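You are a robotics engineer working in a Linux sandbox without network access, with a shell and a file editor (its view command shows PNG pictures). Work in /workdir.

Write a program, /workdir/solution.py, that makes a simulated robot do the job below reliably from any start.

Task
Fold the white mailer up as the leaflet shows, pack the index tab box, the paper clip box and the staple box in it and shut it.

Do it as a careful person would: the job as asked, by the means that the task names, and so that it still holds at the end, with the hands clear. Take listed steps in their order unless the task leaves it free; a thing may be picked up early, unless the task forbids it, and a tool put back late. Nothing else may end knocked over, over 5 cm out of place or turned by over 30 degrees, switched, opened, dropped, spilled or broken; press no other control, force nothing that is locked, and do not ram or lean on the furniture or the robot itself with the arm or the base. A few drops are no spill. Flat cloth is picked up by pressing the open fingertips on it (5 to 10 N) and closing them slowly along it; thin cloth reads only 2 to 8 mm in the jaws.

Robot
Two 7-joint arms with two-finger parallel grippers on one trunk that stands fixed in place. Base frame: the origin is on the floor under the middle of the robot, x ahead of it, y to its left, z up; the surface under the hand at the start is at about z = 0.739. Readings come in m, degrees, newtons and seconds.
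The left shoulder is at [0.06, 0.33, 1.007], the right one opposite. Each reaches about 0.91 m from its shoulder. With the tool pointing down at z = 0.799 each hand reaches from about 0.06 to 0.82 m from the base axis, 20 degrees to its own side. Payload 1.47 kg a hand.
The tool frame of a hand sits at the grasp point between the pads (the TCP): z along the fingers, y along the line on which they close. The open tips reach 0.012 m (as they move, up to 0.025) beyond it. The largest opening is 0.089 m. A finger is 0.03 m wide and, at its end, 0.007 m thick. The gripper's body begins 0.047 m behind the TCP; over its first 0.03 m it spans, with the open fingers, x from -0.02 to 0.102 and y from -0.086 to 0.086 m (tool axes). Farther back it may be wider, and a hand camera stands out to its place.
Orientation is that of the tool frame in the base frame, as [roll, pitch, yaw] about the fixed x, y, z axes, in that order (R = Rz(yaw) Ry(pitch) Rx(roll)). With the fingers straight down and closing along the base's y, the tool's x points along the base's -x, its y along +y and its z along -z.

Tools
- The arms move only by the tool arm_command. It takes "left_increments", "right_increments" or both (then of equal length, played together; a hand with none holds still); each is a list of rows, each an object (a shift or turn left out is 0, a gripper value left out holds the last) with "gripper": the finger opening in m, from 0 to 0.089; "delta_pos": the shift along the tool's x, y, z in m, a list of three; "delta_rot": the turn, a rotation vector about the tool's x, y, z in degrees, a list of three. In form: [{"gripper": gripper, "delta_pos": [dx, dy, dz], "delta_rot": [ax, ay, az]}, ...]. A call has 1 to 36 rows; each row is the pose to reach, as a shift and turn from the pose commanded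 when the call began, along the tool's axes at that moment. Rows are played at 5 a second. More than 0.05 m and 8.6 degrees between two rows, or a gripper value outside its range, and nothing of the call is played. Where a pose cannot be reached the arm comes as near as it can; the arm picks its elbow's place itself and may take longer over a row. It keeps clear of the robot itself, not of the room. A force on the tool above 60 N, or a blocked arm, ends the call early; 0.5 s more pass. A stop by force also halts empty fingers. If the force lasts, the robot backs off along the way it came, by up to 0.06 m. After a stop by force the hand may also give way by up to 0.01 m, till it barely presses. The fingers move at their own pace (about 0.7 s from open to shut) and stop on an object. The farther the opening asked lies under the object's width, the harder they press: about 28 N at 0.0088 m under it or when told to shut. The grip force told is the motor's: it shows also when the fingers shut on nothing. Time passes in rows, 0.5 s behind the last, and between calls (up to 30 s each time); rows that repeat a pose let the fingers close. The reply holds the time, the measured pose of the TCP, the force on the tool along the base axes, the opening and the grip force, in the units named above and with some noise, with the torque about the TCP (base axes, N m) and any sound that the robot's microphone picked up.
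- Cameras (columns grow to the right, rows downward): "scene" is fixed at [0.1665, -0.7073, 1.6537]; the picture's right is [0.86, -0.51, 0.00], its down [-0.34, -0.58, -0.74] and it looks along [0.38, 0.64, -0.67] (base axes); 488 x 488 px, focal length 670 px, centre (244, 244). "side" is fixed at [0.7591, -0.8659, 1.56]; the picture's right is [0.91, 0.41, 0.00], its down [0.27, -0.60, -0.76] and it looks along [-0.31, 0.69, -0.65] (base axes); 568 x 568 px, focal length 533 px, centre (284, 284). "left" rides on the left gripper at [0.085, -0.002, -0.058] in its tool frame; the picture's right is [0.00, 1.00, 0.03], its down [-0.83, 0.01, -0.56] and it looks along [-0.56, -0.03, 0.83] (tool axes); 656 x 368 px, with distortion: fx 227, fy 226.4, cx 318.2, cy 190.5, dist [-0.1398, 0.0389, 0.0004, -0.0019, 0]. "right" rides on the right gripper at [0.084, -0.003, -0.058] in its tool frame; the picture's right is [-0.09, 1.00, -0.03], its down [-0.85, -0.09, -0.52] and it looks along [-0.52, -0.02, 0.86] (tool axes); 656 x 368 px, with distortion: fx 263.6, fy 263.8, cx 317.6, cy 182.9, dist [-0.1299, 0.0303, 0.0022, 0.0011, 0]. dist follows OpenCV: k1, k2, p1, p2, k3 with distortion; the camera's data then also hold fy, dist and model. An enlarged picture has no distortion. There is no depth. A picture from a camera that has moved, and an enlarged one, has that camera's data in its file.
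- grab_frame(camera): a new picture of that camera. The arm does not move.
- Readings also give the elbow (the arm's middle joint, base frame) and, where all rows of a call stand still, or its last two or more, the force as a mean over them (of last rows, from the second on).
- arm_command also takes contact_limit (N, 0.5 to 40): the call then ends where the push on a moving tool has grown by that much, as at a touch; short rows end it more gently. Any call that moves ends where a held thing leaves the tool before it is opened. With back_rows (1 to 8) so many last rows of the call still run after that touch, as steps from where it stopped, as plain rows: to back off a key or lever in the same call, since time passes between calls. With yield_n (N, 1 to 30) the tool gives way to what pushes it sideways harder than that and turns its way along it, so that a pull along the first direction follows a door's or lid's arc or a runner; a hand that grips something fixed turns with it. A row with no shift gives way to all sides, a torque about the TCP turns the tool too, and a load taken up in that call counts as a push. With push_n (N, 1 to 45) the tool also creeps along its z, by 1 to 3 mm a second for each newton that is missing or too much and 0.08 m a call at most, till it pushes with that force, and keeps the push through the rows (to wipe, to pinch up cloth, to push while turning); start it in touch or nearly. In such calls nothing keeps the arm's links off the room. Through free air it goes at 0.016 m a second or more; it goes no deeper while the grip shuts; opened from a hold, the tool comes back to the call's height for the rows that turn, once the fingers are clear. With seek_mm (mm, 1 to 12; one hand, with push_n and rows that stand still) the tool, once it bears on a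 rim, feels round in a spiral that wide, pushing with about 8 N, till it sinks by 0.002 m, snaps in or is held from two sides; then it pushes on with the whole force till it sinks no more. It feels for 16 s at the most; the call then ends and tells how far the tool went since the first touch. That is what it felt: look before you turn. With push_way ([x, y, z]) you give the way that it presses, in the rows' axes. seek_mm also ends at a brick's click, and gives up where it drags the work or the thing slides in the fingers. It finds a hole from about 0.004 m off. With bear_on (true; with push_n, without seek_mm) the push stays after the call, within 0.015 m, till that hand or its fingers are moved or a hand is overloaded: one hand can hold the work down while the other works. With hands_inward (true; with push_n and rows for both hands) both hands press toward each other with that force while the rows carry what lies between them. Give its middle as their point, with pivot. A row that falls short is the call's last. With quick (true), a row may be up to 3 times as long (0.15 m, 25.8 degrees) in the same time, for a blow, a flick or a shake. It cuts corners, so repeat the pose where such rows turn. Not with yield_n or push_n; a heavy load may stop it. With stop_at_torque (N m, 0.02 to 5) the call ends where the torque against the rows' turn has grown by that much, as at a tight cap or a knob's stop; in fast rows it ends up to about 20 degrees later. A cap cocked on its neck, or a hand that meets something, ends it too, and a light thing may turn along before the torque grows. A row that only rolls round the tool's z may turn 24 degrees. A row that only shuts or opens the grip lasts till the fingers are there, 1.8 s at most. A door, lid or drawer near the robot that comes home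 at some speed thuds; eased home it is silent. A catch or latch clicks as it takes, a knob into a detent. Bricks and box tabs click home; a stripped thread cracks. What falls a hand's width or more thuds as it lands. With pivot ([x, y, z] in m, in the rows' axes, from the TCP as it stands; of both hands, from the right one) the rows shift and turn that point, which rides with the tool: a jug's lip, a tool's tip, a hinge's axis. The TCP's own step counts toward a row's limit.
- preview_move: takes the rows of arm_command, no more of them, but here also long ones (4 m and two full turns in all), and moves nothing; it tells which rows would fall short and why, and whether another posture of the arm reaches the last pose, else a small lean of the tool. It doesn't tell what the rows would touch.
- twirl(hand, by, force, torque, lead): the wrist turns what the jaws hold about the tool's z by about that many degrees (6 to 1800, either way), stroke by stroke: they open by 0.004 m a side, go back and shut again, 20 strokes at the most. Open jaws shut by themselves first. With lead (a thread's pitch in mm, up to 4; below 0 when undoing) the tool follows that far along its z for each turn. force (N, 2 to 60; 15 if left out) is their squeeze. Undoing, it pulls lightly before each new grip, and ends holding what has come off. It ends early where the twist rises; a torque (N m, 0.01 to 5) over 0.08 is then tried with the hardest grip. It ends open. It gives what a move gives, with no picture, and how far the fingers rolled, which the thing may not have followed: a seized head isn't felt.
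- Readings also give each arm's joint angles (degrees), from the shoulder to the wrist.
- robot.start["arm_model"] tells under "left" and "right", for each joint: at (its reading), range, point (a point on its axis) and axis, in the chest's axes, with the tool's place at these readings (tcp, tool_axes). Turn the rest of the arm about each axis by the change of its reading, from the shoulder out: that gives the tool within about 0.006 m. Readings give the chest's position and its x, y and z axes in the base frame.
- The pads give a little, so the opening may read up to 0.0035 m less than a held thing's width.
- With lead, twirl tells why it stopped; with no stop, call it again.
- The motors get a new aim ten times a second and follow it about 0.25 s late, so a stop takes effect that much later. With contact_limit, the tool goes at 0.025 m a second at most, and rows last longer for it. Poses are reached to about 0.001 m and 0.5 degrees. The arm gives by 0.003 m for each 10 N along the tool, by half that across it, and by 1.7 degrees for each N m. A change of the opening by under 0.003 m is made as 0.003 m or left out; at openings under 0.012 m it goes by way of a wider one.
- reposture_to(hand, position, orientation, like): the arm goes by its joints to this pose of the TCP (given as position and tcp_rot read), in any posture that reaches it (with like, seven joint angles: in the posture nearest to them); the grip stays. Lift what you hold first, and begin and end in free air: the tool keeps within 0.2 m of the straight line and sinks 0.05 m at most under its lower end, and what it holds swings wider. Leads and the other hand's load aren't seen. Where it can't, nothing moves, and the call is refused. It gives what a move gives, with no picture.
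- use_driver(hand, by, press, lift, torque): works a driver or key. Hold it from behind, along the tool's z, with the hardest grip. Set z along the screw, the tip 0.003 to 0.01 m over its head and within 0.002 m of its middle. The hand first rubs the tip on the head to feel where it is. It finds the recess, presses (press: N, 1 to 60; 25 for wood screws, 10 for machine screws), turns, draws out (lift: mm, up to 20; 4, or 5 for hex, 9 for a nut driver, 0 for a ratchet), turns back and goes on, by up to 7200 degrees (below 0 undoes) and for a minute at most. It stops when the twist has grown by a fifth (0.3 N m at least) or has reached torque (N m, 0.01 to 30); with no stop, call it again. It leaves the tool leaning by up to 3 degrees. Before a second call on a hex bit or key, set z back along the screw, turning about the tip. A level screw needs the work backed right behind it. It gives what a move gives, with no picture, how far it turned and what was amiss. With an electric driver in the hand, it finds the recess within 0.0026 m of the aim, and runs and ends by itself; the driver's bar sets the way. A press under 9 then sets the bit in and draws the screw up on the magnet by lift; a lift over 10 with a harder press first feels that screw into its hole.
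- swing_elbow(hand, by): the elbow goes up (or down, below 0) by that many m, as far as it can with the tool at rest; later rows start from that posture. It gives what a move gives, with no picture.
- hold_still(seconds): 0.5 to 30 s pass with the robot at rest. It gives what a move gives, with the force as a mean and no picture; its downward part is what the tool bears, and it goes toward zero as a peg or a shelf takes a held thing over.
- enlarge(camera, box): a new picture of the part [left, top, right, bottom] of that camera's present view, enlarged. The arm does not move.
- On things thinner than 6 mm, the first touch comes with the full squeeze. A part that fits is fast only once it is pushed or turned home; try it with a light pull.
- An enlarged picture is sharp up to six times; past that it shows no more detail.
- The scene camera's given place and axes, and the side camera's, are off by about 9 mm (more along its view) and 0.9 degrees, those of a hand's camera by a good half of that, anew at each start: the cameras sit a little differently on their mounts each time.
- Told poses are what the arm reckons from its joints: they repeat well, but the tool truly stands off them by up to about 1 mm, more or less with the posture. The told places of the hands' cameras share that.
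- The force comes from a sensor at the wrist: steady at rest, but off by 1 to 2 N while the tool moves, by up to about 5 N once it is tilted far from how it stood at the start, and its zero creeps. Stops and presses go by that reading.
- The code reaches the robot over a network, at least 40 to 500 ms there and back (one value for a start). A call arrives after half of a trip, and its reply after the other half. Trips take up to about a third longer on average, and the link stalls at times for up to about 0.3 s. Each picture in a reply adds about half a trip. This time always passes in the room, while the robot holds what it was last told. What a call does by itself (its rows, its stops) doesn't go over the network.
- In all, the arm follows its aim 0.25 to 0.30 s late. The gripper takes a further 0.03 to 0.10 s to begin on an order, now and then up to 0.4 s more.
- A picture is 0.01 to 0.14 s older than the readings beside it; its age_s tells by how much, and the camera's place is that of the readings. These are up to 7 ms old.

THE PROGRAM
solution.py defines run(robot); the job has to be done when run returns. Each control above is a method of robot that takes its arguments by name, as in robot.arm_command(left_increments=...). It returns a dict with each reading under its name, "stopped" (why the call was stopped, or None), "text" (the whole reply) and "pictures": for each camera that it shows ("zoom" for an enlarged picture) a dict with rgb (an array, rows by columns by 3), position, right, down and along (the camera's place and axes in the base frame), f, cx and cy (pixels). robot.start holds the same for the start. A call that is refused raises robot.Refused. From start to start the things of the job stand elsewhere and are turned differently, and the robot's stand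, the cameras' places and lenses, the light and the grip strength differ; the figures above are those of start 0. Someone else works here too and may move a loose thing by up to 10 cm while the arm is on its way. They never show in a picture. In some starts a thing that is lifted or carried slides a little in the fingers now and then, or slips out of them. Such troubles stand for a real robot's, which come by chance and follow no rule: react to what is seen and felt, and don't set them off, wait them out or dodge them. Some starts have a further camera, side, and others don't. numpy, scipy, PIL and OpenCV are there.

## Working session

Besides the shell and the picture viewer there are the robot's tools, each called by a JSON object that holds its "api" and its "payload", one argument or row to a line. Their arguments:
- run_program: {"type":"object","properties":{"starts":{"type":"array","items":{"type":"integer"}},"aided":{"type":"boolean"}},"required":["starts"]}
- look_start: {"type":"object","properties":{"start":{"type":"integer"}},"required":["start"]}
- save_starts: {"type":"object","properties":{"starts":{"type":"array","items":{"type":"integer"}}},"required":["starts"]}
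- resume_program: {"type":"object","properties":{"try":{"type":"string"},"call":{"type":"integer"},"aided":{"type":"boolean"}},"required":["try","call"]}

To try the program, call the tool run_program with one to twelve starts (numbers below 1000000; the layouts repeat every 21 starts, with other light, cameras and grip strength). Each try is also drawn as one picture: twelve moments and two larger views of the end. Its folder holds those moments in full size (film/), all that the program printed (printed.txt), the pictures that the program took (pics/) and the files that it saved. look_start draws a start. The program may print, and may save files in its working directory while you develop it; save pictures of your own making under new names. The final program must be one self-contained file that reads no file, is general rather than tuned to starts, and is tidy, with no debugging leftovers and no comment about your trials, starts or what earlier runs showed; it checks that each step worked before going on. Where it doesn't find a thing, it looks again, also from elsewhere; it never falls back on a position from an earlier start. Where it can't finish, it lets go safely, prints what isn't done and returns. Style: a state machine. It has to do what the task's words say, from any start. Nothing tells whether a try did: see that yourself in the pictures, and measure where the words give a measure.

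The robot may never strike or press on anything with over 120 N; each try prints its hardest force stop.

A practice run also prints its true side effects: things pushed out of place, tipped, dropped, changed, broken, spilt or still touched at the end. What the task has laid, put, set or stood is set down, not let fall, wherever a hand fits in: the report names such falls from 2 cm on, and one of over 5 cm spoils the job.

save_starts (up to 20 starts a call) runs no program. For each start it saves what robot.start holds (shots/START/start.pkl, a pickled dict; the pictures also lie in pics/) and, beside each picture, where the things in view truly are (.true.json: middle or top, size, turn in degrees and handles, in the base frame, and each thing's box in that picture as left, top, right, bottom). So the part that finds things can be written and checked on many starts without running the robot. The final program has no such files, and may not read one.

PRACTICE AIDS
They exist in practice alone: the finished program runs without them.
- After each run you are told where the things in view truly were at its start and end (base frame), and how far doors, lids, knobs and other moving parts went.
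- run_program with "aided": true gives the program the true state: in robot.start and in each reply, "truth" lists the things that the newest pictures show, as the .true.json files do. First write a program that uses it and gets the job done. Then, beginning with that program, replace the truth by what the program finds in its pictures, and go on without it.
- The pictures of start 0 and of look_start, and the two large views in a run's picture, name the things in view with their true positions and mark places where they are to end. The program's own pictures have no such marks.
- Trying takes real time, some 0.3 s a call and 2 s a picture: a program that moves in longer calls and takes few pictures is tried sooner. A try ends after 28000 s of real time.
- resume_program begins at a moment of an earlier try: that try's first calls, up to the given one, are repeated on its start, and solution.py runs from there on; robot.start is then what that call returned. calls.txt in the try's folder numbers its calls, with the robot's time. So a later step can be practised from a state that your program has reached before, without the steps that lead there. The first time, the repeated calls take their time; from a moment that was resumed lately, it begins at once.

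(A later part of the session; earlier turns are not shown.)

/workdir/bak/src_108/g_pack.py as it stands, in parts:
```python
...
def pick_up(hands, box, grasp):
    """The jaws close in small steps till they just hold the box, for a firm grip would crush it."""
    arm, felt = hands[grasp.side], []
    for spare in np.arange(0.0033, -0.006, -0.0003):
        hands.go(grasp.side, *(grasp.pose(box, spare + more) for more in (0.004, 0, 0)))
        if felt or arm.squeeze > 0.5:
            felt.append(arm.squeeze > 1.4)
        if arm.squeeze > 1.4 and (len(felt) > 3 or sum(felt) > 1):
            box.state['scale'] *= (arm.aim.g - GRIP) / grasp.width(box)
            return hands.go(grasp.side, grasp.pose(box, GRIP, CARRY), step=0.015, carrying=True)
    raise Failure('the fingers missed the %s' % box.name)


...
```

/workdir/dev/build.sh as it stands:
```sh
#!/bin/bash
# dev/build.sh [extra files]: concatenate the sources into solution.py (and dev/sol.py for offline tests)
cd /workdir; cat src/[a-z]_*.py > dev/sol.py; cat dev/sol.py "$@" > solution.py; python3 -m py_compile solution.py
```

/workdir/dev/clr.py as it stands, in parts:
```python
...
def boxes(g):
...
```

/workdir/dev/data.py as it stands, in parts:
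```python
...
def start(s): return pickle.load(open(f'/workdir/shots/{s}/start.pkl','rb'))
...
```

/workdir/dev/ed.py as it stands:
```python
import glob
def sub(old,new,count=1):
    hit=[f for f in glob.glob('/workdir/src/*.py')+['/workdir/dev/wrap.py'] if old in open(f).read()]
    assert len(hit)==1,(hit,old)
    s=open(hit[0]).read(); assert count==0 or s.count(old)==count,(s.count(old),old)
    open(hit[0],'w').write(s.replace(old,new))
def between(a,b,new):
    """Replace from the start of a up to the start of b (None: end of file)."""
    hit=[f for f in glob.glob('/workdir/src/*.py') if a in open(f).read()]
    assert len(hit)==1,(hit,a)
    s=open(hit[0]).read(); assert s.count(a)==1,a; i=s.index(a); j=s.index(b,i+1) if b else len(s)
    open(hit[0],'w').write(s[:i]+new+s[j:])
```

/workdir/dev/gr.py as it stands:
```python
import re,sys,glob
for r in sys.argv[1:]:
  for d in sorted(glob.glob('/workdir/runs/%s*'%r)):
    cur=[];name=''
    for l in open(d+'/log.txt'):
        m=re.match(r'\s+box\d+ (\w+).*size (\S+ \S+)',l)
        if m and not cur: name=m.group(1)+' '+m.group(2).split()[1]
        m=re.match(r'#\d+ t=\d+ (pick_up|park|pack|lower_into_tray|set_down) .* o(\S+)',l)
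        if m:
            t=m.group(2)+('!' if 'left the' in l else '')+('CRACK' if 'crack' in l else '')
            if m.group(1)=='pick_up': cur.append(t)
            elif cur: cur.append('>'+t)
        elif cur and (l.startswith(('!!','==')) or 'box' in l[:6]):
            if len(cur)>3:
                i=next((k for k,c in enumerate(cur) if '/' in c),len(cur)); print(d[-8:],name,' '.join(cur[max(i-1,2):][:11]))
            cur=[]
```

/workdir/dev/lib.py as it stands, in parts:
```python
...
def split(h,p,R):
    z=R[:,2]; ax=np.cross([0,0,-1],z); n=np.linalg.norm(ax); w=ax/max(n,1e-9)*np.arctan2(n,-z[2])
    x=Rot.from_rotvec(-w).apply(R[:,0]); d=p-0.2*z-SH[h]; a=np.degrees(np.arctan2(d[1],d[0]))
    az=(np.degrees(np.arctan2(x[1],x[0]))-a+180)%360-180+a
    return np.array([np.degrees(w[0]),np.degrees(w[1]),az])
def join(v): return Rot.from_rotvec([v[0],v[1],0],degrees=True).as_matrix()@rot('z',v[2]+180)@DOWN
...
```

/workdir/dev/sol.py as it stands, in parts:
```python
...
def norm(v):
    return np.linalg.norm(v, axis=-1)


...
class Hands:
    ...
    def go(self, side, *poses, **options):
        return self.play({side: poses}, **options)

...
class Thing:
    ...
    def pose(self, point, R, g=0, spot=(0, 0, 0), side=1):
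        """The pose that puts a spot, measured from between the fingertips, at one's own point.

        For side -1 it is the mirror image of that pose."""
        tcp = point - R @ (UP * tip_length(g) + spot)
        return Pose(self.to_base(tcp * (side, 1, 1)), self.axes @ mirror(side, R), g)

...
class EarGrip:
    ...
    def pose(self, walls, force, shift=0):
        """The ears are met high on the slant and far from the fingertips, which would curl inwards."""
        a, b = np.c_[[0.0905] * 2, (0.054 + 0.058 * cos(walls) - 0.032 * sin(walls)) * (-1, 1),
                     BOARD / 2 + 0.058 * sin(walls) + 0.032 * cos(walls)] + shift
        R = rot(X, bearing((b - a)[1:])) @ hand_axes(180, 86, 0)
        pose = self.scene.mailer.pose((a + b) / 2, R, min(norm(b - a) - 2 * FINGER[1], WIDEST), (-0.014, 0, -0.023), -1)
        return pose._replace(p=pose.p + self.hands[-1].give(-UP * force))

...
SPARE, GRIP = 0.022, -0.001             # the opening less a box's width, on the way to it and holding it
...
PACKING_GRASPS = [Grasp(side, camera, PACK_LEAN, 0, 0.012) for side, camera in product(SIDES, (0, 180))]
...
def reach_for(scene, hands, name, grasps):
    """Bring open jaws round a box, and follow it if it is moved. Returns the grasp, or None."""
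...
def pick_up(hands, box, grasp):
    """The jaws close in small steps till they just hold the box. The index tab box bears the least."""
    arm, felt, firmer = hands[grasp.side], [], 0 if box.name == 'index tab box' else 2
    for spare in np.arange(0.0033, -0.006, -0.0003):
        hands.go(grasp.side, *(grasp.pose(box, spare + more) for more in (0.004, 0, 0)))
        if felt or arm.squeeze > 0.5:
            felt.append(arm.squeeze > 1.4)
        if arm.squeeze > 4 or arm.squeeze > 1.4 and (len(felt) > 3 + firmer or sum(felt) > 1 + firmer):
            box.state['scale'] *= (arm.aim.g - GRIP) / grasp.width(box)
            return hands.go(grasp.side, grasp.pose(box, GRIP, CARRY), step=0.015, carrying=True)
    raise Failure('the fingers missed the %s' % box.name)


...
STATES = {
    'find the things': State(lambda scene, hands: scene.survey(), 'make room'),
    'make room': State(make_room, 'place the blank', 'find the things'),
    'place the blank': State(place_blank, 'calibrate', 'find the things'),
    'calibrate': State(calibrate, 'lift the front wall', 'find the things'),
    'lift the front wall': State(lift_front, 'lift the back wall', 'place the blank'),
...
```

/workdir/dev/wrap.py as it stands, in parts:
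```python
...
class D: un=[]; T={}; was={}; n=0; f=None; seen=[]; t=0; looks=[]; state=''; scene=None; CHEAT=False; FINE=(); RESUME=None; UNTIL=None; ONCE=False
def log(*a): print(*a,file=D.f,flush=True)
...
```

```bash
cd /workdir && python3 dev/gr.py 112 110 109 | cut -c1-190; grep -n "^== pack" runs/112_start307/log.txt runs/112_start304/log.txt; cat /tmp/exp.py | head -40
```

```text
start304 index 0.1 48.0 47.6/1 47.6/2 47.6/2 47.6/2 >47.6/3 >47.6/3 >47.6/2 >57.6 >57.6
start304 paper -0.2 49.7 49.7/2 49.7/3 49.7/2 49.7/18 49.7/18 >49.7/18 >49.7/18 >49.7/18 >58.8 >58.8
start304 stapl 0.4 36.8 36.4/1 36.4 36.4/2 36.4/2 36.4/3 36.4/5 36.4/5 >36.4/6 >36.4/5 >36.4/5
start304 index -0.7 47.2 46.8/1 46.8/2 46.8/1 46.8/2 46.8/2 >46.8/2 >46.8/2 >46.8/2 >46.8/2 >46.8/2
start304 paper -0.5 49.7 49.7/2 49.7/2 49.7/24 49.7/24 >49.7/23 >49.7/23 >49.7/23 >49.7/24 >49.7/24 >49.7/23
start304 stapl -0.3 37.2 36.4/1 36.4 36.4 36.4/2 36.4/1 36.4/2 36.4/2 >36.4/2 >36.4/2 >36.4/2
start307 paper -0.7 48.1 48.1/3 48.1/1 48.1/2 48.1/27 48.1/27 >48.1/27 >48.1/27 >48.1/27 >58.0 >58.0
start307 stapl 0.1 39.3 38.7/1 38.7/2 38.5/2 38.5/2 38.5/4 38.5/3 >38.5/4 >38.5/4 >38.5/4 >48.1
start307 index -0.7 52.5 52.0/1 52.5 52.0/2 51.5/2 51.5/2 >51.5/2 >51.5/2 >51.5/2 >51.5/2 >51.5/2
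start307 paper -1.4 48.1 48.1/2 48.1/3 48.1/17 48.1/27 >48.1/27 >48.1/27 >48.1/27 >48.1/27 >48.1/28 >48.1/27
start307 stapl -0.1 39.3 38.7/2 38.7/1 38.7/2 38.5/2 38.5/5 38.5/5 >38.5/5 >38.5/4 >38.5/4 >38.5/6
start222 index -0.8 54.0 53.5/2 53.5/2 53.5/2 >53.5/2 >53.5/2 >53.5/2 >63.6 >63.6
start222 paper -0.2 48.0 48.0/1 48.0/2 48.0/2 48.0/2 48.0/4 48.0/4 >48.0/4 >48.0/4 >48.0/4 >57.6
start222 index -1.1 54.0 54.0/1 54.0/1 54.0/1 53.5/2 53.5/2 >53.5/2 >53.5/2 >53.5/2 >53.5/2 >53.5/2
start222 paper -0.4 48.0 48.0/1 48.0 48.0 48.0 48.0/2 48.0/2 48.0/2 >48.0/3 >48.0/2 >48.0/2
start222 stapl -0.6 40.1 39.6/2 39.6/3 39.6/2 39.6/2 39.6/2 >39.6/2 >39.6/2 >39.6/2 >39.6/2 >39.6/2
start224 index -2.0 49.6 49.2/1 49.2/2 49.2/2 49.2/2 >49.2/2 >49.2/2 >49.2/2 >59.3 >59.3
start224 paper 0.4 49.2 48.5/1 48.5 48.5/1 48.5/1 48.5/2 48.5/3 48.5/2 >48.5/2 >48.5/2 >48.5/2
start224 index -1.5 50.0 49.6/1 49.6/1 49.6/2 49.6/2 49.6/2 >49.6/1 >49.6/2 >49.6/2 >49.6/2 >49.6/2
start224 paper 0.5 48.5 48.5/1 48.5 48.5/1 48.5/2 48.5/2 48.5/2 48.5/2 >48.5/2 >48.5/2 >48.5/3
start224 stapl 0.0 37.2 36.5/1 36.5/1 36.5/2 36.5/1 36.5/2 36.5/4 36.5/3 >36.5/3 >36.5/3 >36.5/3
start227 stapl -0.0 70.8 69.9/1 69.9 69.9/1 69.9/2 69.9/3 69.9/2 69.9/2 >69.9/2 >69.9/2 >69.9/2
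start227 index 0.3 52.4 52.0/2 52.0/2 52.0/2 >52.0/3 >52.0/3 >52.0/2 >52.0/3 >52.0/3 >52.0/3 >62.1
start227 paper -0.5 45.5 45.3/1 45.3/3 45.3/3 45.3/27 45.3/27 >45.3/27 >45.3/27 >45.3/27 >45.3/27 >45.3/28
start227 stapl -0.6 40.7 40.5/1 40.5 40.5/2 40.5/3 40.5/2 40.5/3 40.5/2 >40.5/3 >40.5/2 >40.5/3
start228 index 0.4 49.5 49.3/1 49.3 49.5 49.3/1 49.3/2 49.3/1 >49.3/1 >49.3/1 >49.3/1 >59.2
start228 stapl -0.5 37.2 36.7/1 36.7 36.7/1 36.7/2 36.7/5 36.7/4 >36.7/5 >36.7/5 >36.7/5 >46.5
start228 index -1.0 49.5 49.3/2 49.3/2 49.3/3 >49.3/2 >49.3/2 >49.3/1 >49.3/2 >49.3/2 >49.3/2 >60.0
start228 paper -2.8 50.0 49.5/1 49.5/3 49.5/19 49.5/19 >49.5/18 >49.5/19 >49.5/18 >49.5/18 >49.5/19 >49.5/19
start228 stapl -0.4 37.2 36.7/1 36.7 36.7/1 36.7/3 36.7/2 36.7/4 36.7/4 >36.7/3 >36.7/3 >36.7/4
start240 paper 0.1 48.8 48.8/2 48.8/3 48.8/3 48.8/16 48.8/16 >48.8/16 >48.8/16 >48.8/16 >58.0 >58.0
start240 index 0.3 48.1 47.5/1 47.5/2 47.5/3 47.5/2 >47.5/2 >47.5/2 >47.5/2 >47.5/2 >47.5/2 >47.5/2
start240 paper -0.9 48.8 48.8/2 48.8/2 48.8/27 48.8/27 >48.8/27 >48.8/27 >48.8/27 >48.8/27 >48.8/27 >48.8/27
start240 stapl 0.1 39.2 38.9/2 38.9/3 38.9/3 38.9/6 38.9/5 >38.9/6 >38.9/6 >38.9/6 >38.9/5 >38.9/6
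start245 index -2.1 50.4 49.7/1 49.7 49.7 49.7/1 49.7/3 49.7/3 >49.7/2 >49.7/3 >49.7/2 >59.2
start245 paper 0.4 48.3 48.3/2 48.3/2 48.3/3 48.3/17 48.3/18 >48.3/18 >48.3/18 >48.3/18 >57.7 >57.7
start245 index -2.0 50.0 49.7/2 49.7/1 49.3/3 49.3/2 >49.3/3 >49.3/2 >49.3/3 >49.3/2 >49.3/3 >49.7/3
start245 paper 0.3 48.6 48.3/1 48.3/2 48.3/1 48.3/1 48.3/18 48.3/18 >46.9!
start245 paper 0.1 48.6 48.3/1 48.3/2 48.3/3 48.3/3 48.3/18 48.3/19 >48.3/18 >48.3/18 >48.3/18 >48.3/18
start245 stapl 0.0 36.4 36.4/2 36.4/2 36.4/3 36.4/3 36.4/3 >36.4/3 >36.4/3 >36.4/3 >36.4/3 >36.4/4
start210 index -0.1 50.4 50.0/1 50.0 50.0/2 50.0/2 50.0/2 >50.0/2 >50.0/2 >50.0/2 >59.6 >59.6
start210 paper -0.5 50.0 49.6/1 49.6 49.6/1 49.6/2 49.6/2 >49.6/2 >49.6/3 >49.6/2 >59.6 >59.6
start210 index -0.1 50.0 50.0/1 50.0 50.0/1 50.0/2 50.0/2 >50.0/3 >50.0/3 >50.0/2 >50.0/2 >50.0/2
start210 paper -0.8 49.6 49.6/1 49.6/2 49.6/2 49.6/2 >49.6/2 >49.6/2 >49.6/2 >49.6/2 >49.6/2 >49.6/2
start210 stapl -1.4 36.7 36.3/1 36.3 36.3/2 36.3/2 36.3/2 >36.3/2 >36.3/2 >36.3/2 >36.3/2 >36.3/2
start211 index -0.6 52.4 52.4/2 52.4/1 52.4/2 52.4/2 >52.4/2 >52.4/3 >52.4/2 >62.3 >62.3
start211 paper 0.7 44.1 44.1/1 44.1/2 44.1/3 44.1/3 >44.1/3 >44.1/2 >44.1/3 >53.6 >53.6
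start211 index -1.2 52.8 52.4/1 52.4/2 52.4/3 52.4/3 >52.4/3 >52.4/2 >52.4/3 >52.4/2 >52.4/3 >52.4/3
start211 paper -0.1 44.5 44.1/1 44.1/2 44.1/3 44.1/3 >44.1/3 >44.1/2 >44.1/2 >44.1/2 >44.1/2 >44.1/2
start211 stapl -1.0 39.1 39.1/2 39.1/1 38.8/2 38.8/2 >38.8/2 >38.8/2 >38.8/2 >38.8/2 >38.8/2 >38.8/3
start213 index -0.1 48.7 48.7/1 48.3/2 48.3/3 48.3/2 >48.3/2 >48.3/2 >48.3/2 >58.4 >58.4
start213 stapl -0.6 37.6 37.2/2 37.6 37.2/2 37.2/2 >37.2/1 >37.2/2 >37.2/2 >46.8 >46.8
start213 index -0.5 48.7 48.7/2 48.7/1 48.7/2 48.7/2 >48.7/2 >48.7/1 >48.7/1 >48.7/2 >48.7/2 >48.7/2
start213 paper -2.0 46.8 46.8/2 46.8/2 46.8/2 >46.8/2 >46.8/2 >46.8/2 >46.8/3 >46.8/2 >46.8/3 >56.5
start213 stapl -1.0 37.6 37.2/2 37.2/2 37.2/2 >37.2/2 >37.2/2 >37.2/2 >37.2/2 >37.2/2 >37.2/2 >48.1
start214 index -0.4 48.7 48.3/1 48.3 48.3/2 48.3/2 48.3/2 >48.3/2 >48.3/3 >48.3/3 >58.0 >58.4
start214 stapl -0.0 35.7 35.3/2 35.3/1 35.3/1 35.3/3 35.3/3 >35.3/2 >35.3/3 >35.3/2 >44.7 >44.7
start214 index -0.8 48.3 48.3/2 48.3/2 48.3/3 >48.3/3 >48.3/3 >48.3/3 >48.3/2 >48.3/3 >48.3/2 >58.0
start214 paper -2.2 47.3 46.4/1 46.4 46.4/2 46.4/2 46.4/27 >45.1!
start214 paper -2.2 46.8 46.8/2 46.4/2 46.4/3 >46.4/2 >46.4/3 >46.4/3 >46.4/2 >46.4/2 >46.4/3 >56.5
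start214 stapl -0.6 35.7 35.3/2 35.3/2 35.3/2 >35.3/2 >35.3/2 >35.3/2 >35.3/3 >35.3/2 >35.3/2 >44.7
start216 paper -1.4 47.4 47.4/2 47.4/2 47.4/2 >47.4/3 >47.4/3 >47.4/3 >57.0 >57.0
start216 stapl -0.4 40.3 40.3/2 40.0/2 40.0/2 >40.0/2 >40.0/2 >40.0/2 >49.9 >49.9
start216 index -0.5 50.9 50.6/1 50.6/2 50.6/2 50.6/2 >50.6/2 >50.6/1 >50.6/1 >50.6/2 >50.6/2 >50.6/2
start216 paper -1.9 47.4 47.4/2 47.4/1 47.4/27 47.4/27 >47.4/27 >47.4/27 >47.4/27 >47.4/27 >47.4/27 >47.4/27
start216 stapl -0.6 40.3 40.3/1 40.3/1 40.3/2 40.0/2 40.0/2 >39.0!
start216 stapl -0.6 40.6 40.3/2 40.3 40.3/2 40.3/1 >40.3/2 >40.3/2 >40.3/1 >40.3/1 >40.3/2 >40.3/1
start217 index -0.3 51.2 51.2/2 51.2/2 51.2/2 >51.2/2 >51.2/2 >51.2/2 >60.8 >60.8
start217 paper -1.0 48.9 48.9/1 48.9 48.4/2 48.4/2 48.4/2 >48.4/2 >48.4/2 >48.4/2 >58.5 >58.5
start217 index -0.8 51.2 51.2/2 51.2/2 51.2/2 >51.2/2 >51.2/2 >51.2/2 >51.2/2 >51.2/2 >51.2/2 >61.9
start217 paper -2.1 48.9 48.4/1 48.4/2 48.4/2 48.4/2 >48.4/1 >48.4/1 >48.4/2 >48.4/1 >48.4/2 >48.4/2
start217 stapl -0.8 35.9 35.9/2 35.9/2 35.9/2 >35.9/2 >35.9/3 >35.9/2 >35.9/2 >35.9/2 >35.9/2 >45.5
start218 index -1.3 54.0 53.6/2 53.6/2 53.6/3 >53.6/2 >53.6/2 >53.6/2 >63.6 >63.6
start218 index -1.2 53.6 53.6/2 53.6/1 53.6/2 53.6/2 >53.6/3 >53.6/2 >53.6/2 >53.6/2 >53.6/3 >53.6/2
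start218 paper 0.6 49.2 49.2/2 49.2/2 49.2/3 >49.2/2 >49.2/2 >49.2/2 >49.2/2 >49.2/3 >49.2/3 >58.7
start218 stapl -0.6 35.5 35.5/1 35.5/2 35.5/2 35.5/1 >35.5/2 >35.5/2 >35.5/2 >35.5/2 >35.5/1 >35.5/1
start219 paper -0.6 48.9 48.9/3 48.9/2 48.9/2 >48.9/2 >48.9/2 >48.9/3 >58.9 >58.9
start219 index -0.0 48.1 47.5/2 47.5/2 47.5/2 >47.5/3 >47.5/3 >47.5/3 >47.5/2 >47.5/2 >47.5/3 >57.5
start219 paper -0.9 49.1 48.9/2 48.9/3 48.9/3 >48.9/2 >48.9/3 >48.9/3 >48.9/3 >48.9/2 >48.9/2 >59.7
start219 stapl 0.5 39.2 39.2/1 39.2/2 39.2/3 39.2/2 >39.2/3 >39.2/3 >39.2/2 >39.2/2 >39.2/2 >38.9/3
start220 index -0.2 48.0 47.6/2 47.6/2 47.6/2 >47.6/2 >47.6/3 >47.6/2 >58.4 >58.4
start220 paper -0.6 50.4 50.0/1 50.0 50.0/3 50.0/3 50.0/3 >50.0/2 >50.0/2 >50.0/2 >59.6 >59.6
start220 stapl 0.1 36.4 36.4/2 36.4/2 36.4/2 >36.4/2 >36.4/2 >36.4/3 >46.0 >46.0
start220 index -0.8 46.7 46.7/1 46.4/2 46.4/2 46.4/3 >46.4/3 >46.4/3 >46.4/3 >46.4/3 >46.4/3 >46.4/3
start220 paper -0.6 50.0 49.6/1 49.6/2 49.6/3 49.6/2 >49.6/2 >49.6/3 >49.6/3 >49.6/3 >49.6/3 >49.6/3
start220 stapl -0.3 36.4 36.4/2 36.4/2 36.4/2 >36.4/3 >36.4/2 >36.4/2 >36.4/3 >36.4/2 >36.4/2 >46.0
start221 index -0.6 53.2 52.8/1 53.2 52.8/2 52.8/2 52.8/2 >52.8/2 >52.8/2 >52.8/2 >62.9 >62.9
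start221 paper -2.3 43.5 43.5/1 43.5 43.5/1 43.5/2 43.5/2 >43.5/3 >43.5/2 >43.5/2 >53.6 >53.6
start221 stapl -0.6 40.0 40.0/1 40.0/2 40.0/4 40.0/3 >40.0/3 >40.0/3 >40.0/3 >49.6 >49.6
start221 index -1.2 52.8 52.8/2 52.8/2 52.8/2 >52.8/2 >52.8/2 >52.8/2 >52.8/2 >52.8/2 >52.8/2 >62.9
start221 paper -1.3 44.0 43.5/1 43.5/2 43.5/3 43.5/3 >43.5/3 >43.5/2 >43.5/2 >43.5/2 >43.5/3 >43.5/2
start221 stapl -0.9 40.0 40.0/1 40.0/2 40.0/3 40.0/3 >40.0/2 >40.0/3 >40.0/2 >40.0/3 >40.0/2 >40.0/2
start222 index -0.8 54.0 54.0/1 54.5/1 54.0/1 54.0/2 53.5/2 >53.3
start222 index -0.9 54.0 54.0/1 53.5/2 53.5/2 53.5/2 >53.5/2 >53.5/2 >53.5/2 >63.6 >63.6
start222 paper -0.3 48.0 48.0/2 48.0/2 48.0/3 >48.0/2 >48.0/2 >48.0/2 >58.1 >57.6
start222 index -1.3 55.7 55.7/1 54.7 54.7 54.0 54.0 54.0 54.0/1 53.5/2 53.5/1 >53.5/2
start222 paper -0.5 48.5 48.0/1 48.0 48.0/2 48.0/2 48.0/2 >48.0/2 >48.0/2 >48.0/2 >48.0/2 >48.0/2
start222 stapl -0.6 40.1 39.6/1 40.1/1 39.6/1 39.6/2 39.6/2 >38.9
start222 stapl -0.6 40.3 40.1/1 40.1 39.6/2 39.6/3 39.6/2 >39.6/2 >39.6/1 >39.6/2 >39.6/2 >39.6/2
start224 index -1.7 49.6 49.2/1 49.2/2 49.2/1 49.2/2 49.2/2 >49.2/2 >49.2/2 >49.2/2 >59.3 >59.3
start224 paper 0.7 48.5 48.5/2 48.5/2 48.5/2 >48.5/2 >48.5/2 >48.5/2 >58.3 >58.3
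runs/112_start307/log.txt:358:== pack the index tab box call 388 t=529
runs/112_start307/log.txt:394:== pack the paper clip box call 425 t=580
runs/112_start307/log.txt:429:== pack the staple box call 461 t=633
runs/112_start304/log.txt:382:== pack the index tab box call 412 t=624
runs/112_start304/log.txt:420:== pack the paper clip box call 451 t=684
runs/112_start304/log.txt:458:== pack the staple box call 490 t=743
def _exp(scene,hands):
    mailer=scene.mailer
    D.FINE=('_exp','fold_rim','roll_side','pinch_side','lock_side')
    hold_side_panel(scene, hands, -1)
    def pose(walls, force, shift=0):
        x = 0.088 + 0.018 * cos(walls.mean())
        a, b = np.c_[[x, x], (0.054 + 0.054 * cos(walls) - 0.039 * sin(walls)) * (-1, 1), BOARD / 2 + 0.054 * sin(walls) + 0.039 * cos(walls)] + shift
        R = rot(X, bearing((b - a)[1:])) @ hand_axes(180, 86, 0)
        p = mailer.pose((a + b) / 2, R, min(norm(b - a) - 2 * FINGER[1], WIDEST), (-FINGER[0], 0, -0.016), 1)
        return p._replace(p=p.p + hands[1].give(-UP * force))
    w=np.array([mailer['front'],mailer['back']])
    scene.approach(lambda:{1:[mailer.pose([0.17, 0, 0.07], hand_axes(-90, 45, 0)),pose(w,0,(0.05,0,0.03)),pose(w,0,UP*0.012)]})
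    hands.go(1,*(pose(w,f) for f in (-2,7,14)))
    top=np.array([92.,92.])
    hands.go(1,*(pose(v,14) for v in np.linspace(w,top,7)))
    hands.go(1,pose(top,14))
    hands.lift_off(1)
    hands.fly({1:[hands[1].shifted(mailer.axes@X*0.06),scene.ready(1)]})
    scene.check({'front':(83,40,100),'back':(83,40,100)})
    hands.wait(1)
    lift_side(scene, hands, 1)
    raise_side(scene, hands, 1)
    lock_side(scene, hands, 1)
    raise KeyboardInterrupt
STATES['lock the first side']=STATES['lock the first side']._replace(action=_exp)
D.RESUME=('103_start163','lock the first side'); D.ONCE=True
```

```bash
cd /workdir && ls runs/111_start307/pics | tail -60 | tr '\n' ' '; awk '{print $1,$2,$4}' runs/111_start307/calls.txt | tail -190 | head -120 | awk '{printf "%s:%s:%s ", $1,$2,substr($3,1,1)}'
```

```text
450_left.json 450_left.png 453_left.json 453_left.png 471_left.json 471_left.png 472_right.json 472_right.png 481_left.json 481_left.png 482_right.json 482_right.png 489_right.json 489_right.png 492_right.json 492_right.png 510_left.json 510_left.png 511_right.json 511_right.png 519_left.json 519_left.png 520_right.json 520_right.png 527_right.json 527_right.png 531_right.json 531_right.png 558_left.json 558_left.png 559_right.json 559_right.png 567_left.json 567_left.png 568_right.json 568_right.png 577_left.json 577_left.png 578_right.json 578_right.png 586_left.json 586_left.png 587_right.json 587_right.png 598_left.json 598_left.png 599_right.json 599_right.png 603_left.json 603_left.png 604_right.json 604_right.png 608_left.json 608_left.png 609_right.json 609_right.png 617_left.json 617_left.png 618_right.json 618_right.png 377:524.9:a 378:526.3:a 379:528.1:a 380:528.1:g 381:528.3:g 382:531.2:a 383:533.6:a 384:534.7:a 385:535.8:a 386:538.7:a 387:538.7:g 388:538.9:g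 389:542.1:a 390:544.3:a 391:546.1:a 392:546.2:g 393:546.3:g 394:548.7:a 395:550.7:a 396:553.4:r 397:554.7:a 398:556.8:a 399:556.8:g 400:558.3:a 401:559.9:a 402:560.0:g 403:561.6:a 404:562.8:a 405:562.9:g 406:564.4:a 407:566.0:a 408:566.1:g 409:568.0:a 410:569.2:a 411:570.7:a 412:572.1:a 413:573.5:a 414:574.7:a 415:576.1:a 416:577.5:a 417:578.8:a 418:580.2:a 419:581.4:a 420:582.8:a 421:584.0:a 422:585.2:a 423:589.2:a 424:590.6:a 425:590.7:g 426:590.8:g 427:591.8:a 428:595.2:a 429:596.0:a 430:598.0:a 431:599.0:a 432:600.2:a 433:601.0:a 434:601.1:g 435:601.2:g 436:602.6:a 437:604.8:a 438:607.8:a 439:610.8:r 440:611.8:a 441:614.4:a 442:614.5:g 443:616.0:a 444:618.5:a 445:618.5:g 446:620.5:a 447:622.3:a 448:623.7:a 449:625.1:a 450:626.3:a 451:627.7:a 452:629.1:a 453:630.4:a 454:631.8:a 455:633.0:a 456:634.2:a 457:635.5:a 458:636.9:a 459:638.1:a 460:642.3:a 461:643.8:a 462:643.8:g 463:643.9:g 464:644.9:a 465:647.5:a 466:648.4:a 467:650.9:a 468:651.9:a 469:652.9:a 470:654.3:a 471:654.3:g 472:654.5:g 473:655.8:a 474:658.3:a 475:659.2:a 476:662.4:r 477:663.2:a 478:665.0:a 479:665.1:g 480:666.4:a 481:668.0:a 482:668.1:g 483:670.0:a 484:671.4:a 485:672.8:a 486:674.0:a 487:675.5:a 488:676.9:a 489:678.1:a 490:679.3:a 491:680.7:a 492:682.0:a 493:683.4:a 494:684.8:a 495:686.2:a 496:687.4:a 
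```

```bash
cd /workdir && cat > /tmp/exp.py <<'EOF'
def _exp(scene,hands):
    for name in ('staple box','index tab box','paper clip box'):
        grasp = reach_for(scene, hands, name, PACKING_GRASPS)
        if not grasp: continue
        box=scene.boxes[name]; arm=hands[grasp.side]; out=[]
        hands.heard=''
        for spare in np.arange(0.0033, -0.007, -0.0003):
            hands.go(grasp.side, *(grasp.pose(box, spare + more) for more in (0.004, 0, 0)))
            if out or arm.squeeze>0.5: out.append('%.1f:%.1f/%.1f'%(arm.aim.g*1000,arm.pose.g*1000,arm.squeeze))
            if 'crack' in hands.heard: out.append('CRACK'); break
        print(name,D.T[name]['size'],' '.join(out))
        hands.go(grasp.side,grasp.pose(box,SPARE)); hands.go(grasp.side,grasp.pose(box,SPARE,0.06))
    raise KeyboardInterrupt
STATES['pack the index tab box']=STATES['pack the index tab box']._replace(action=_exp)
D.ONCE=True
_run2=run
def run(robot):
    for d in ('112_start307','112_start304','110_start240','110_start228','110_start222','110_start224'):
        S=pickle.load(open('/workdir/runs/%s/state_pack the index tab box.pkl'%d,'rb'))
        t=[float(l.split('t=')[1]) for l in open('/workdir/runs/%s/log.txt'%d) if l.startswith('== pack the index')][0]
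        if abs(t-robot.start['time'])<8 and norm(np.array(S['arms'][1][1][0])-robot.start['left_position'])<0.006: D.RESUME=(d,'pack the index tab box')
    print(D.RESUME)
    _run2(robot)
EOF
dev/build.sh dev/wrap.py /tmp/exp.py; grep "^== pack the index" runs/11[02]_*/log.txt
```

```text
runs/110_start222/log.txt:== pack the index tab box call 423 t=685
runs/110_start224/log.txt:== pack the index tab box call 412 t=586
runs/110_start227/log.txt:== pack the index tab box call 356 t=679
runs/110_start228/log.txt:== pack the index tab box call 421 t=817
runs/110_start240/log.txt:== pack the index tab box call 476 t=795
runs/110_start245/log.txt:== pack the index tab box call 394 t=634
runs/112_start304/log.txt:== pack the index tab box call 412 t=624
runs/112_start307/log.txt:== pack the index tab box call 388 t=529
```

{"api": "resume_program", "payload": {
  "try": "112_start307",
  "call": 388,
  "aided": true
}}

```text
start 307: the program ran to its end; ended at 702 s after 118 calls; force stops 0; side effects: kit cards broken; kit staples broken; picture: runs/113_start307/film.png
truly, at the start (base frame, m): white mailer middle [0.62, -0.024, 0.74], turned 144.0 degrees; index tab box middle [0.562, 0.354, 0.746], turned -103.0 degrees; white mailer inside top [0.618, -0.028, 0.742], turned 144.0 degrees; paper clip box middle [0.707, -0.211, 0.747], turned -171.0 degrees; staple box middle [0.611, -0.335, 0.747], turned -94.0 degrees; white mailer tuck flap middle [0.473, -0.23, 0.74], turned to -0.0 degrees (shut 90.0, open 0.0); white mailer lid middle [0.52, -0.164, 0.74], turned to -0.0 degrees (shut 90.0, open 0.0); white mailer right lid wing middle [0.434, -0.102, 0.74], turned to 0.0 degrees (shut 90.0, open 0.0); white mailer left lid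 wing middle [0.607, -0.225, 0.74], turned to 0.0 degrees (shut 90.0, open 0.0); white mailer back wall middle [0.57, -0.095, 0.74], turned to -0.0 degrees (shut 90.0, open 0.0); white mailer right back ear middle [0.478, -0.027, 0.74], turned to 0.0 degrees (shut 90.0, open 0.0); white mailer left back ear middle [0.663, -0.16, 0.74], turned to 0.0 degrees (shut 90.0, open 0.0); white mailer right inner wall middle [0.46, 0.09, 0.74], turned to 0.0 degrees (shut 90.0, open 0.0); white mailer right wall top middle [0.489, 0.07, 0.74], turned to 0.0 degrees (shut 90.0, open 0.0); white mailer right outer wall middle [0.518, 0.049, 0.74], turned to -0.0 degrees (shut 90.0, open 0.0); white mailer right front ear middle [0.577, 0.111, 0.74], turned to -0.0 degrees (shut 90.0, open 0.0)
truly, at the end (base frame, m): white mailer middle [0.451, -0.001, 0.74], turned 90.0 degrees; index tab box middle [0.562, 0.354, 0.746], turned -103.0 degrees; white mailer inside top [0.447, -0.001, 0.742], turned 90.0 degrees; paper clip box middle [0.699, -0.44, 0.747], turned 168.0 degrees; staple box middle [0.561, -0.429, 0.747], turned -105.0 degrees; white mailer right lid wing middle [0.395, 0.105, 0.858], turned to 1.3 degrees (shut 90.0, open 0.0); peg board middle [0.466, -0.673, 0.761], turned -65.0 degrees; white mailer right wall top middle [0.451, 0.089, 0.805], turned to 93.0 degrees (shut 90.0, open 0.0); white mailer right back ear middle [0.42, 0.089, 0.772], turned to 89.5 degrees (shut 90.0, open 0.0); white mailer right outer wall middle [0.451, 0.093, 0.773], turned to 89.6 degrees (shut 90.0, open 0.0); white mailer right inner wall middle [0.451, 0.086, 0.773], turned to 86.3 degrees (shut 90.0, open 0.0); white mailer right front ear middle [0.481, 0.089, 0.772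], turned to 89.5 degrees (shut 90.0, open 0.0); white mailer tuck flap middle [0.391, -0.001, 0.939], turned to -1.4 degrees (shut 90.0, open 0.0); white mailer left front ear middle [0.482, -0.091, 0.772], turned to 89.5 degrees (shut 90.0, open 0.0); white mailer left wall top middle [0.451, -0.091, 0.805], turned to 93.7 degrees (shut 90.0, open 0.0); white mailer left outer wall middle [0.451, -0.094, 0.773], turned to 89.6 degrees (shut 90.0, open 0.0)
truly, parts that move: white mailer tuck flap turns from 90 (shut) to 0 (open) degrees: -0 at the start, -1.9 to -0 on the way, -1.4 at the end; white mailer lid turns from 90 (shut) to 0 (open) degrees: -0 at the start, -7.9 to 15.9 on the way, -1 at the end; white mailer right lid wing turns from 90 (shut) to 0 (open) degrees: 0 at the start, 0 to 1.5 on the way, 1.3 at the end; white mailer left lid wing turns from 90 (shut) to 0 (open) degrees: 0 at the start, 0 to 4.6 on the way, 0.9 at the end; white mailer back wall turns from 90 (shut) to 0 (open) degrees: -0 at the start, -0 to 144.7 on the way, 89.3 at the end; white mailer right back ear turns from 90 (shut) to 0 (open) degrees: 0 at the start, -19.3 to 172 on the way, 89.5 at the end; white mailer left back ear turns from 90 (shut) to 0 (open) degrees: 0 at the start, -19.3 to 170.2 on the way, 89.5 at the end; white mailer right inner wall turns from 90 (shut) to 0 (open) degrees: 0 at the start, 0 to 108.4 on the way, 86.3 at the end
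('112_start307', 'pack the index tab box')
staple box [0.068, 0.039, 0.016] 38.9:38.7/1.1 38.6:38.7/0.2 38.3:38.7/1.7 38.0:38.5/2.3 37.7:38.5/2.5 37.4:35.1/20.0 37.1:37.2/0.1 CRACK
index tab box [0.094, 0.052, 0.015] 53.4:52.8/0.6 53.1:52.8/0.0 52.8:52.8/0.2 52.5:52.5/0.7 52.2:52.5/0.3 51.9:52.0/1.3 51.6:52.0/0.6 51.3:52.0/1.9 51.0:51.5/1.9 50.7:51.5/3.1 50.4:51.5/2.6 50.1:51.2/4.1 49.8:51.2/4.5 49.5:51.2/5.8 49.2:50.4/7.0 48.9:50.4/6.5 48.6:49.9/6.1 48.3:49.9/5.7 48.0:49.7/6.8 47.7:49.1/6.7 47.4:49.1/7.0 47.1:48.9/7.0 46.8:48.4/7.0 46.5:48.4/5.5 46.2:48.1/7.0 45.9:48.1/7.1 45.6:48.1/7.5 CRACK
paper clip box [0.073, 0.048, 0.017] 47.9:48.1/0.8 47.6:48.1/0.0 47.3:48.1/2.2 47.0:48.1/3.0 46.7:48.1/3.5 46.4:48.1/18.0 46.1:48.1/15.8 45.8:48.1/18.3 45.5:48.1/16.1 45.2:48.1/16.7 44.9:48.1/18.4 44.6:48.1/15.7 44.3:48.1/16.2 44.0:48.1/18.9 43.7:48.1/18.6 43.4:48.1/16.9 43.1:48.1/16.3 42.8:48.1/16.7 42.5:48.1/21.8 42.2:48.1/21.3 41.9:48.1/21.9 41.6:48.1/27.5 41.3:48.1/27.7 41.0:48.1/28.1 40.7:48.1/27.7 40.4:48.1/27.3 40.1:48.1/27.7 39.8:48.1/27.3
```

```bash
cd /workdir && grep -n "heard" src/*.py; cat > /tmp/e.py <<'EOF'
from ed import *
sub('''    """The jaws close in small steps till they just hold the box. The index tab box bears the least."""
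    arm, felt, firmer = hands[grasp.side], [], 0 if box.name == 'index tab box' else 2
''','''    """The jaws close in small steps till they just hold the box: their full squeeze crushes light cartons."""
    arm, felt = hands[grasp.side], []
''')
sub("(len(felt) > 3 + firmer or sum(felt) > 1 + firmer)","(len(felt) > 3 or sum(felt) > 1)")
EOF
dev/py /tmp/e.py; cat src/e_scene.py
```

```text
src/a_base.py:219:        self.heard = ''
src/a_base.py:227:        self.heard += reply['text'].partition('heard')[2].partition('\n')[0]
src/f_fold.py:438:    return sum(mailer[name] for name in angles) > 250 or 'click' in hands.heard
src/f_fold.py:446:        hands.heard = ''
src/f_fold.py:455:            if 'click' in hands.heard:


class Scene:
    """What is known of the mailer, the boxes and the desk, kept up to date from pictures."""
    VIEWPOINTS = [((0.48, 0.25, 1.08), (0, 25, 180)), ((0.56, 0.2, 1.03), (75, 15, 230)),
                  ((0.55, 0.3, 1.02), (-70, 45, 130)), ((0.55, 0.17, 1.0), (0, 0, 0)),
                  ((0.62, 0.2, 1.08), (0, 50, 180)), ((0.42, 0.45, 1.05), (30, 30, 200))]
    LIKELY, SURE = 0.54, 0.65           # shares of a thing's edges that the pictures confirm

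    def __init__(self, hands):
        self.hands = hands
        self.mailer = self.plan = self.margin = None
        self.boxes, self.carried, self.packed, self.views = {}, set(), [], []

    def look_round(self):
        """Take the hands from one high viewpoint to the next; yields all views so far."""
        self.views = []
        for place, axes in self.VIEWPOINTS:
            poses = {side: Pose(np.multiply(place, (1, side, 1)), hand_axes(*np.multiply(axes, (side, 1, side))), 0)
                     for side in SIDES}
            if self.views:
                self.hands.fly({side: [pose] for side, pose in poses.items()})
            else:
                for side, pose in poses.items():
                    self.hands.unwind(side, pose)
            self.views = self.views + self.hands.look(*SIDES)
            yield self.views

    def survey(self):
        """Find everything. The flat blank also shows how the cameras sit and how high the desk is."""
        for views in self.look_round():
            if len(views) < 8:
                continue
            mailer = self.mailer = find_blank(views[:2] + views[6:], ROUGH_DESK_HEIGHT)
            fit(mailer, views, dict(x=0.02, y=0.02, z=0.01, yaw=3), (12, 8, 5, 3, 1.5, 1.5),
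                [self.hands[side].errors for side in SIDES])
            self.boxes = {name: find_box(SmallBox(name, 0, 0, mailer['z'], 0), views, mailer) for name in BOX_SIZES}
            worst_box = min(sureness(box, views, mailer) for box in self.boxes.values())
            if min(agreement(mailer, views), worst_box) > self.SURE:
                self.plan = Plan(mailer['z'], 0.005)
                self.margin = desk_margin(self.plan, views, mailer, self.boxes.values())
                return
        raise Failure('the flat mailer and the three boxes were not all found')

    def locate(self, unsure=()):
        """Look how the mailer lies and is folded. Returns how far it is from where it was thought to be."""
        self.views = self.hands.look(*SIDES)
        found = find_mailer(self.mailer, self.views, unsure)
        if agreement(found, self.views) < self.LIKELY:
            raise Failure('the mailer is not seen as it should be')
        moved = norm(found.to_base(X / 10) - self.mailer.to_base(X / 10))
        self.mailer.state.update(found.state)
        return moved

    def find_again(self):
        """Study the mailer afresh from beside it. If it is not there, seek it from high up first."""
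        def study():
            self.turn_hands({side: self.ready(side) for side in SIDES})
            self.hands.fly({side: [self.ready(side)] for side in SIDES})
            self.locate(PANELS)

        try:
            study()
        except Failure:
            self.rise()
            *_, views = self.look_round()
            self.mailer.state.update(find_mailer(self.mailer, views, ()).state)
            study()

    def check(self, folds):
        """Look whether panels stand as they should. folds: name -> (likely, least, greatest) angle."""
        self.mailer.state.update({name: angles[0] for name, angles in folds.items()})
        self.locate(folds)
        for name, (_, least, greatest) in folds.items():
            if not least <= self.mailer[name] <= greatest:
                raise Failure('the panel %s stands at %d degrees' % (name, self.mailer[name]))

    def locate_box(self, name, views):
        """Whether these views show a box for sure; its place is then brought up to date."""
        box = find_box(self.boxes[name], views, self.mailer)
        if sureness(box, views, self.mailer) > self.SURE:
            self.boxes[name] = box
        return self.boxes[name] is box

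    def approach(self, ways):
        """Fly along ways(), and follow the mailer if it has been moved in the meantime."""
        self.hands.fly(ways())
        for _ in range(3):
            if self.locate() < 0.005:
                return
            self.hands.fly({side: way[-1:] for side, way in ways().items()})
        raise Failure('the mailer does not keep still')

    def headroom(self):
        """The height at which a hand passes over everything."""
        return self.mailer['z'] + (0.28 if self.mailer['back'] > 20 else 0.18)

    def rise(self):
        top = self.headroom()
        ways = {side: [arm.drawn_in(arm.shifted(UP * (top - arm.aim.p[2])))]
                for side, arm in self.hands.arms.items() if arm.aim.p[2] < top - 0.01}
        if ways:
            self.hands.fly(ways)

    def turn_hands(self, poses):
        """Turn the hands as in these poses, high up and each out on its own side."""
        def outside(side, pose):
            place = pose.p[0], side * max(side * pose.p[1], 0.26), self.headroom()
            return self.hands[side].drawn_in(pose._replace(p=np.array(place)))

        self.rise()
        self.hands.fly({side: [outside(side, arm.aim)] for side, arm in self.hands.arms.items()})
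        for side, pose in poses.items():
            self.hands.unwind(side, outside(side, pose))

    def ready(self, side):
        """Where a hand waits beside the mailer, clear of all panels and with a good view of them."""
        return self.mailer.pose([0.21, -0.07, 0.12], hand_axes(-90, 45, 0), side=side)
```

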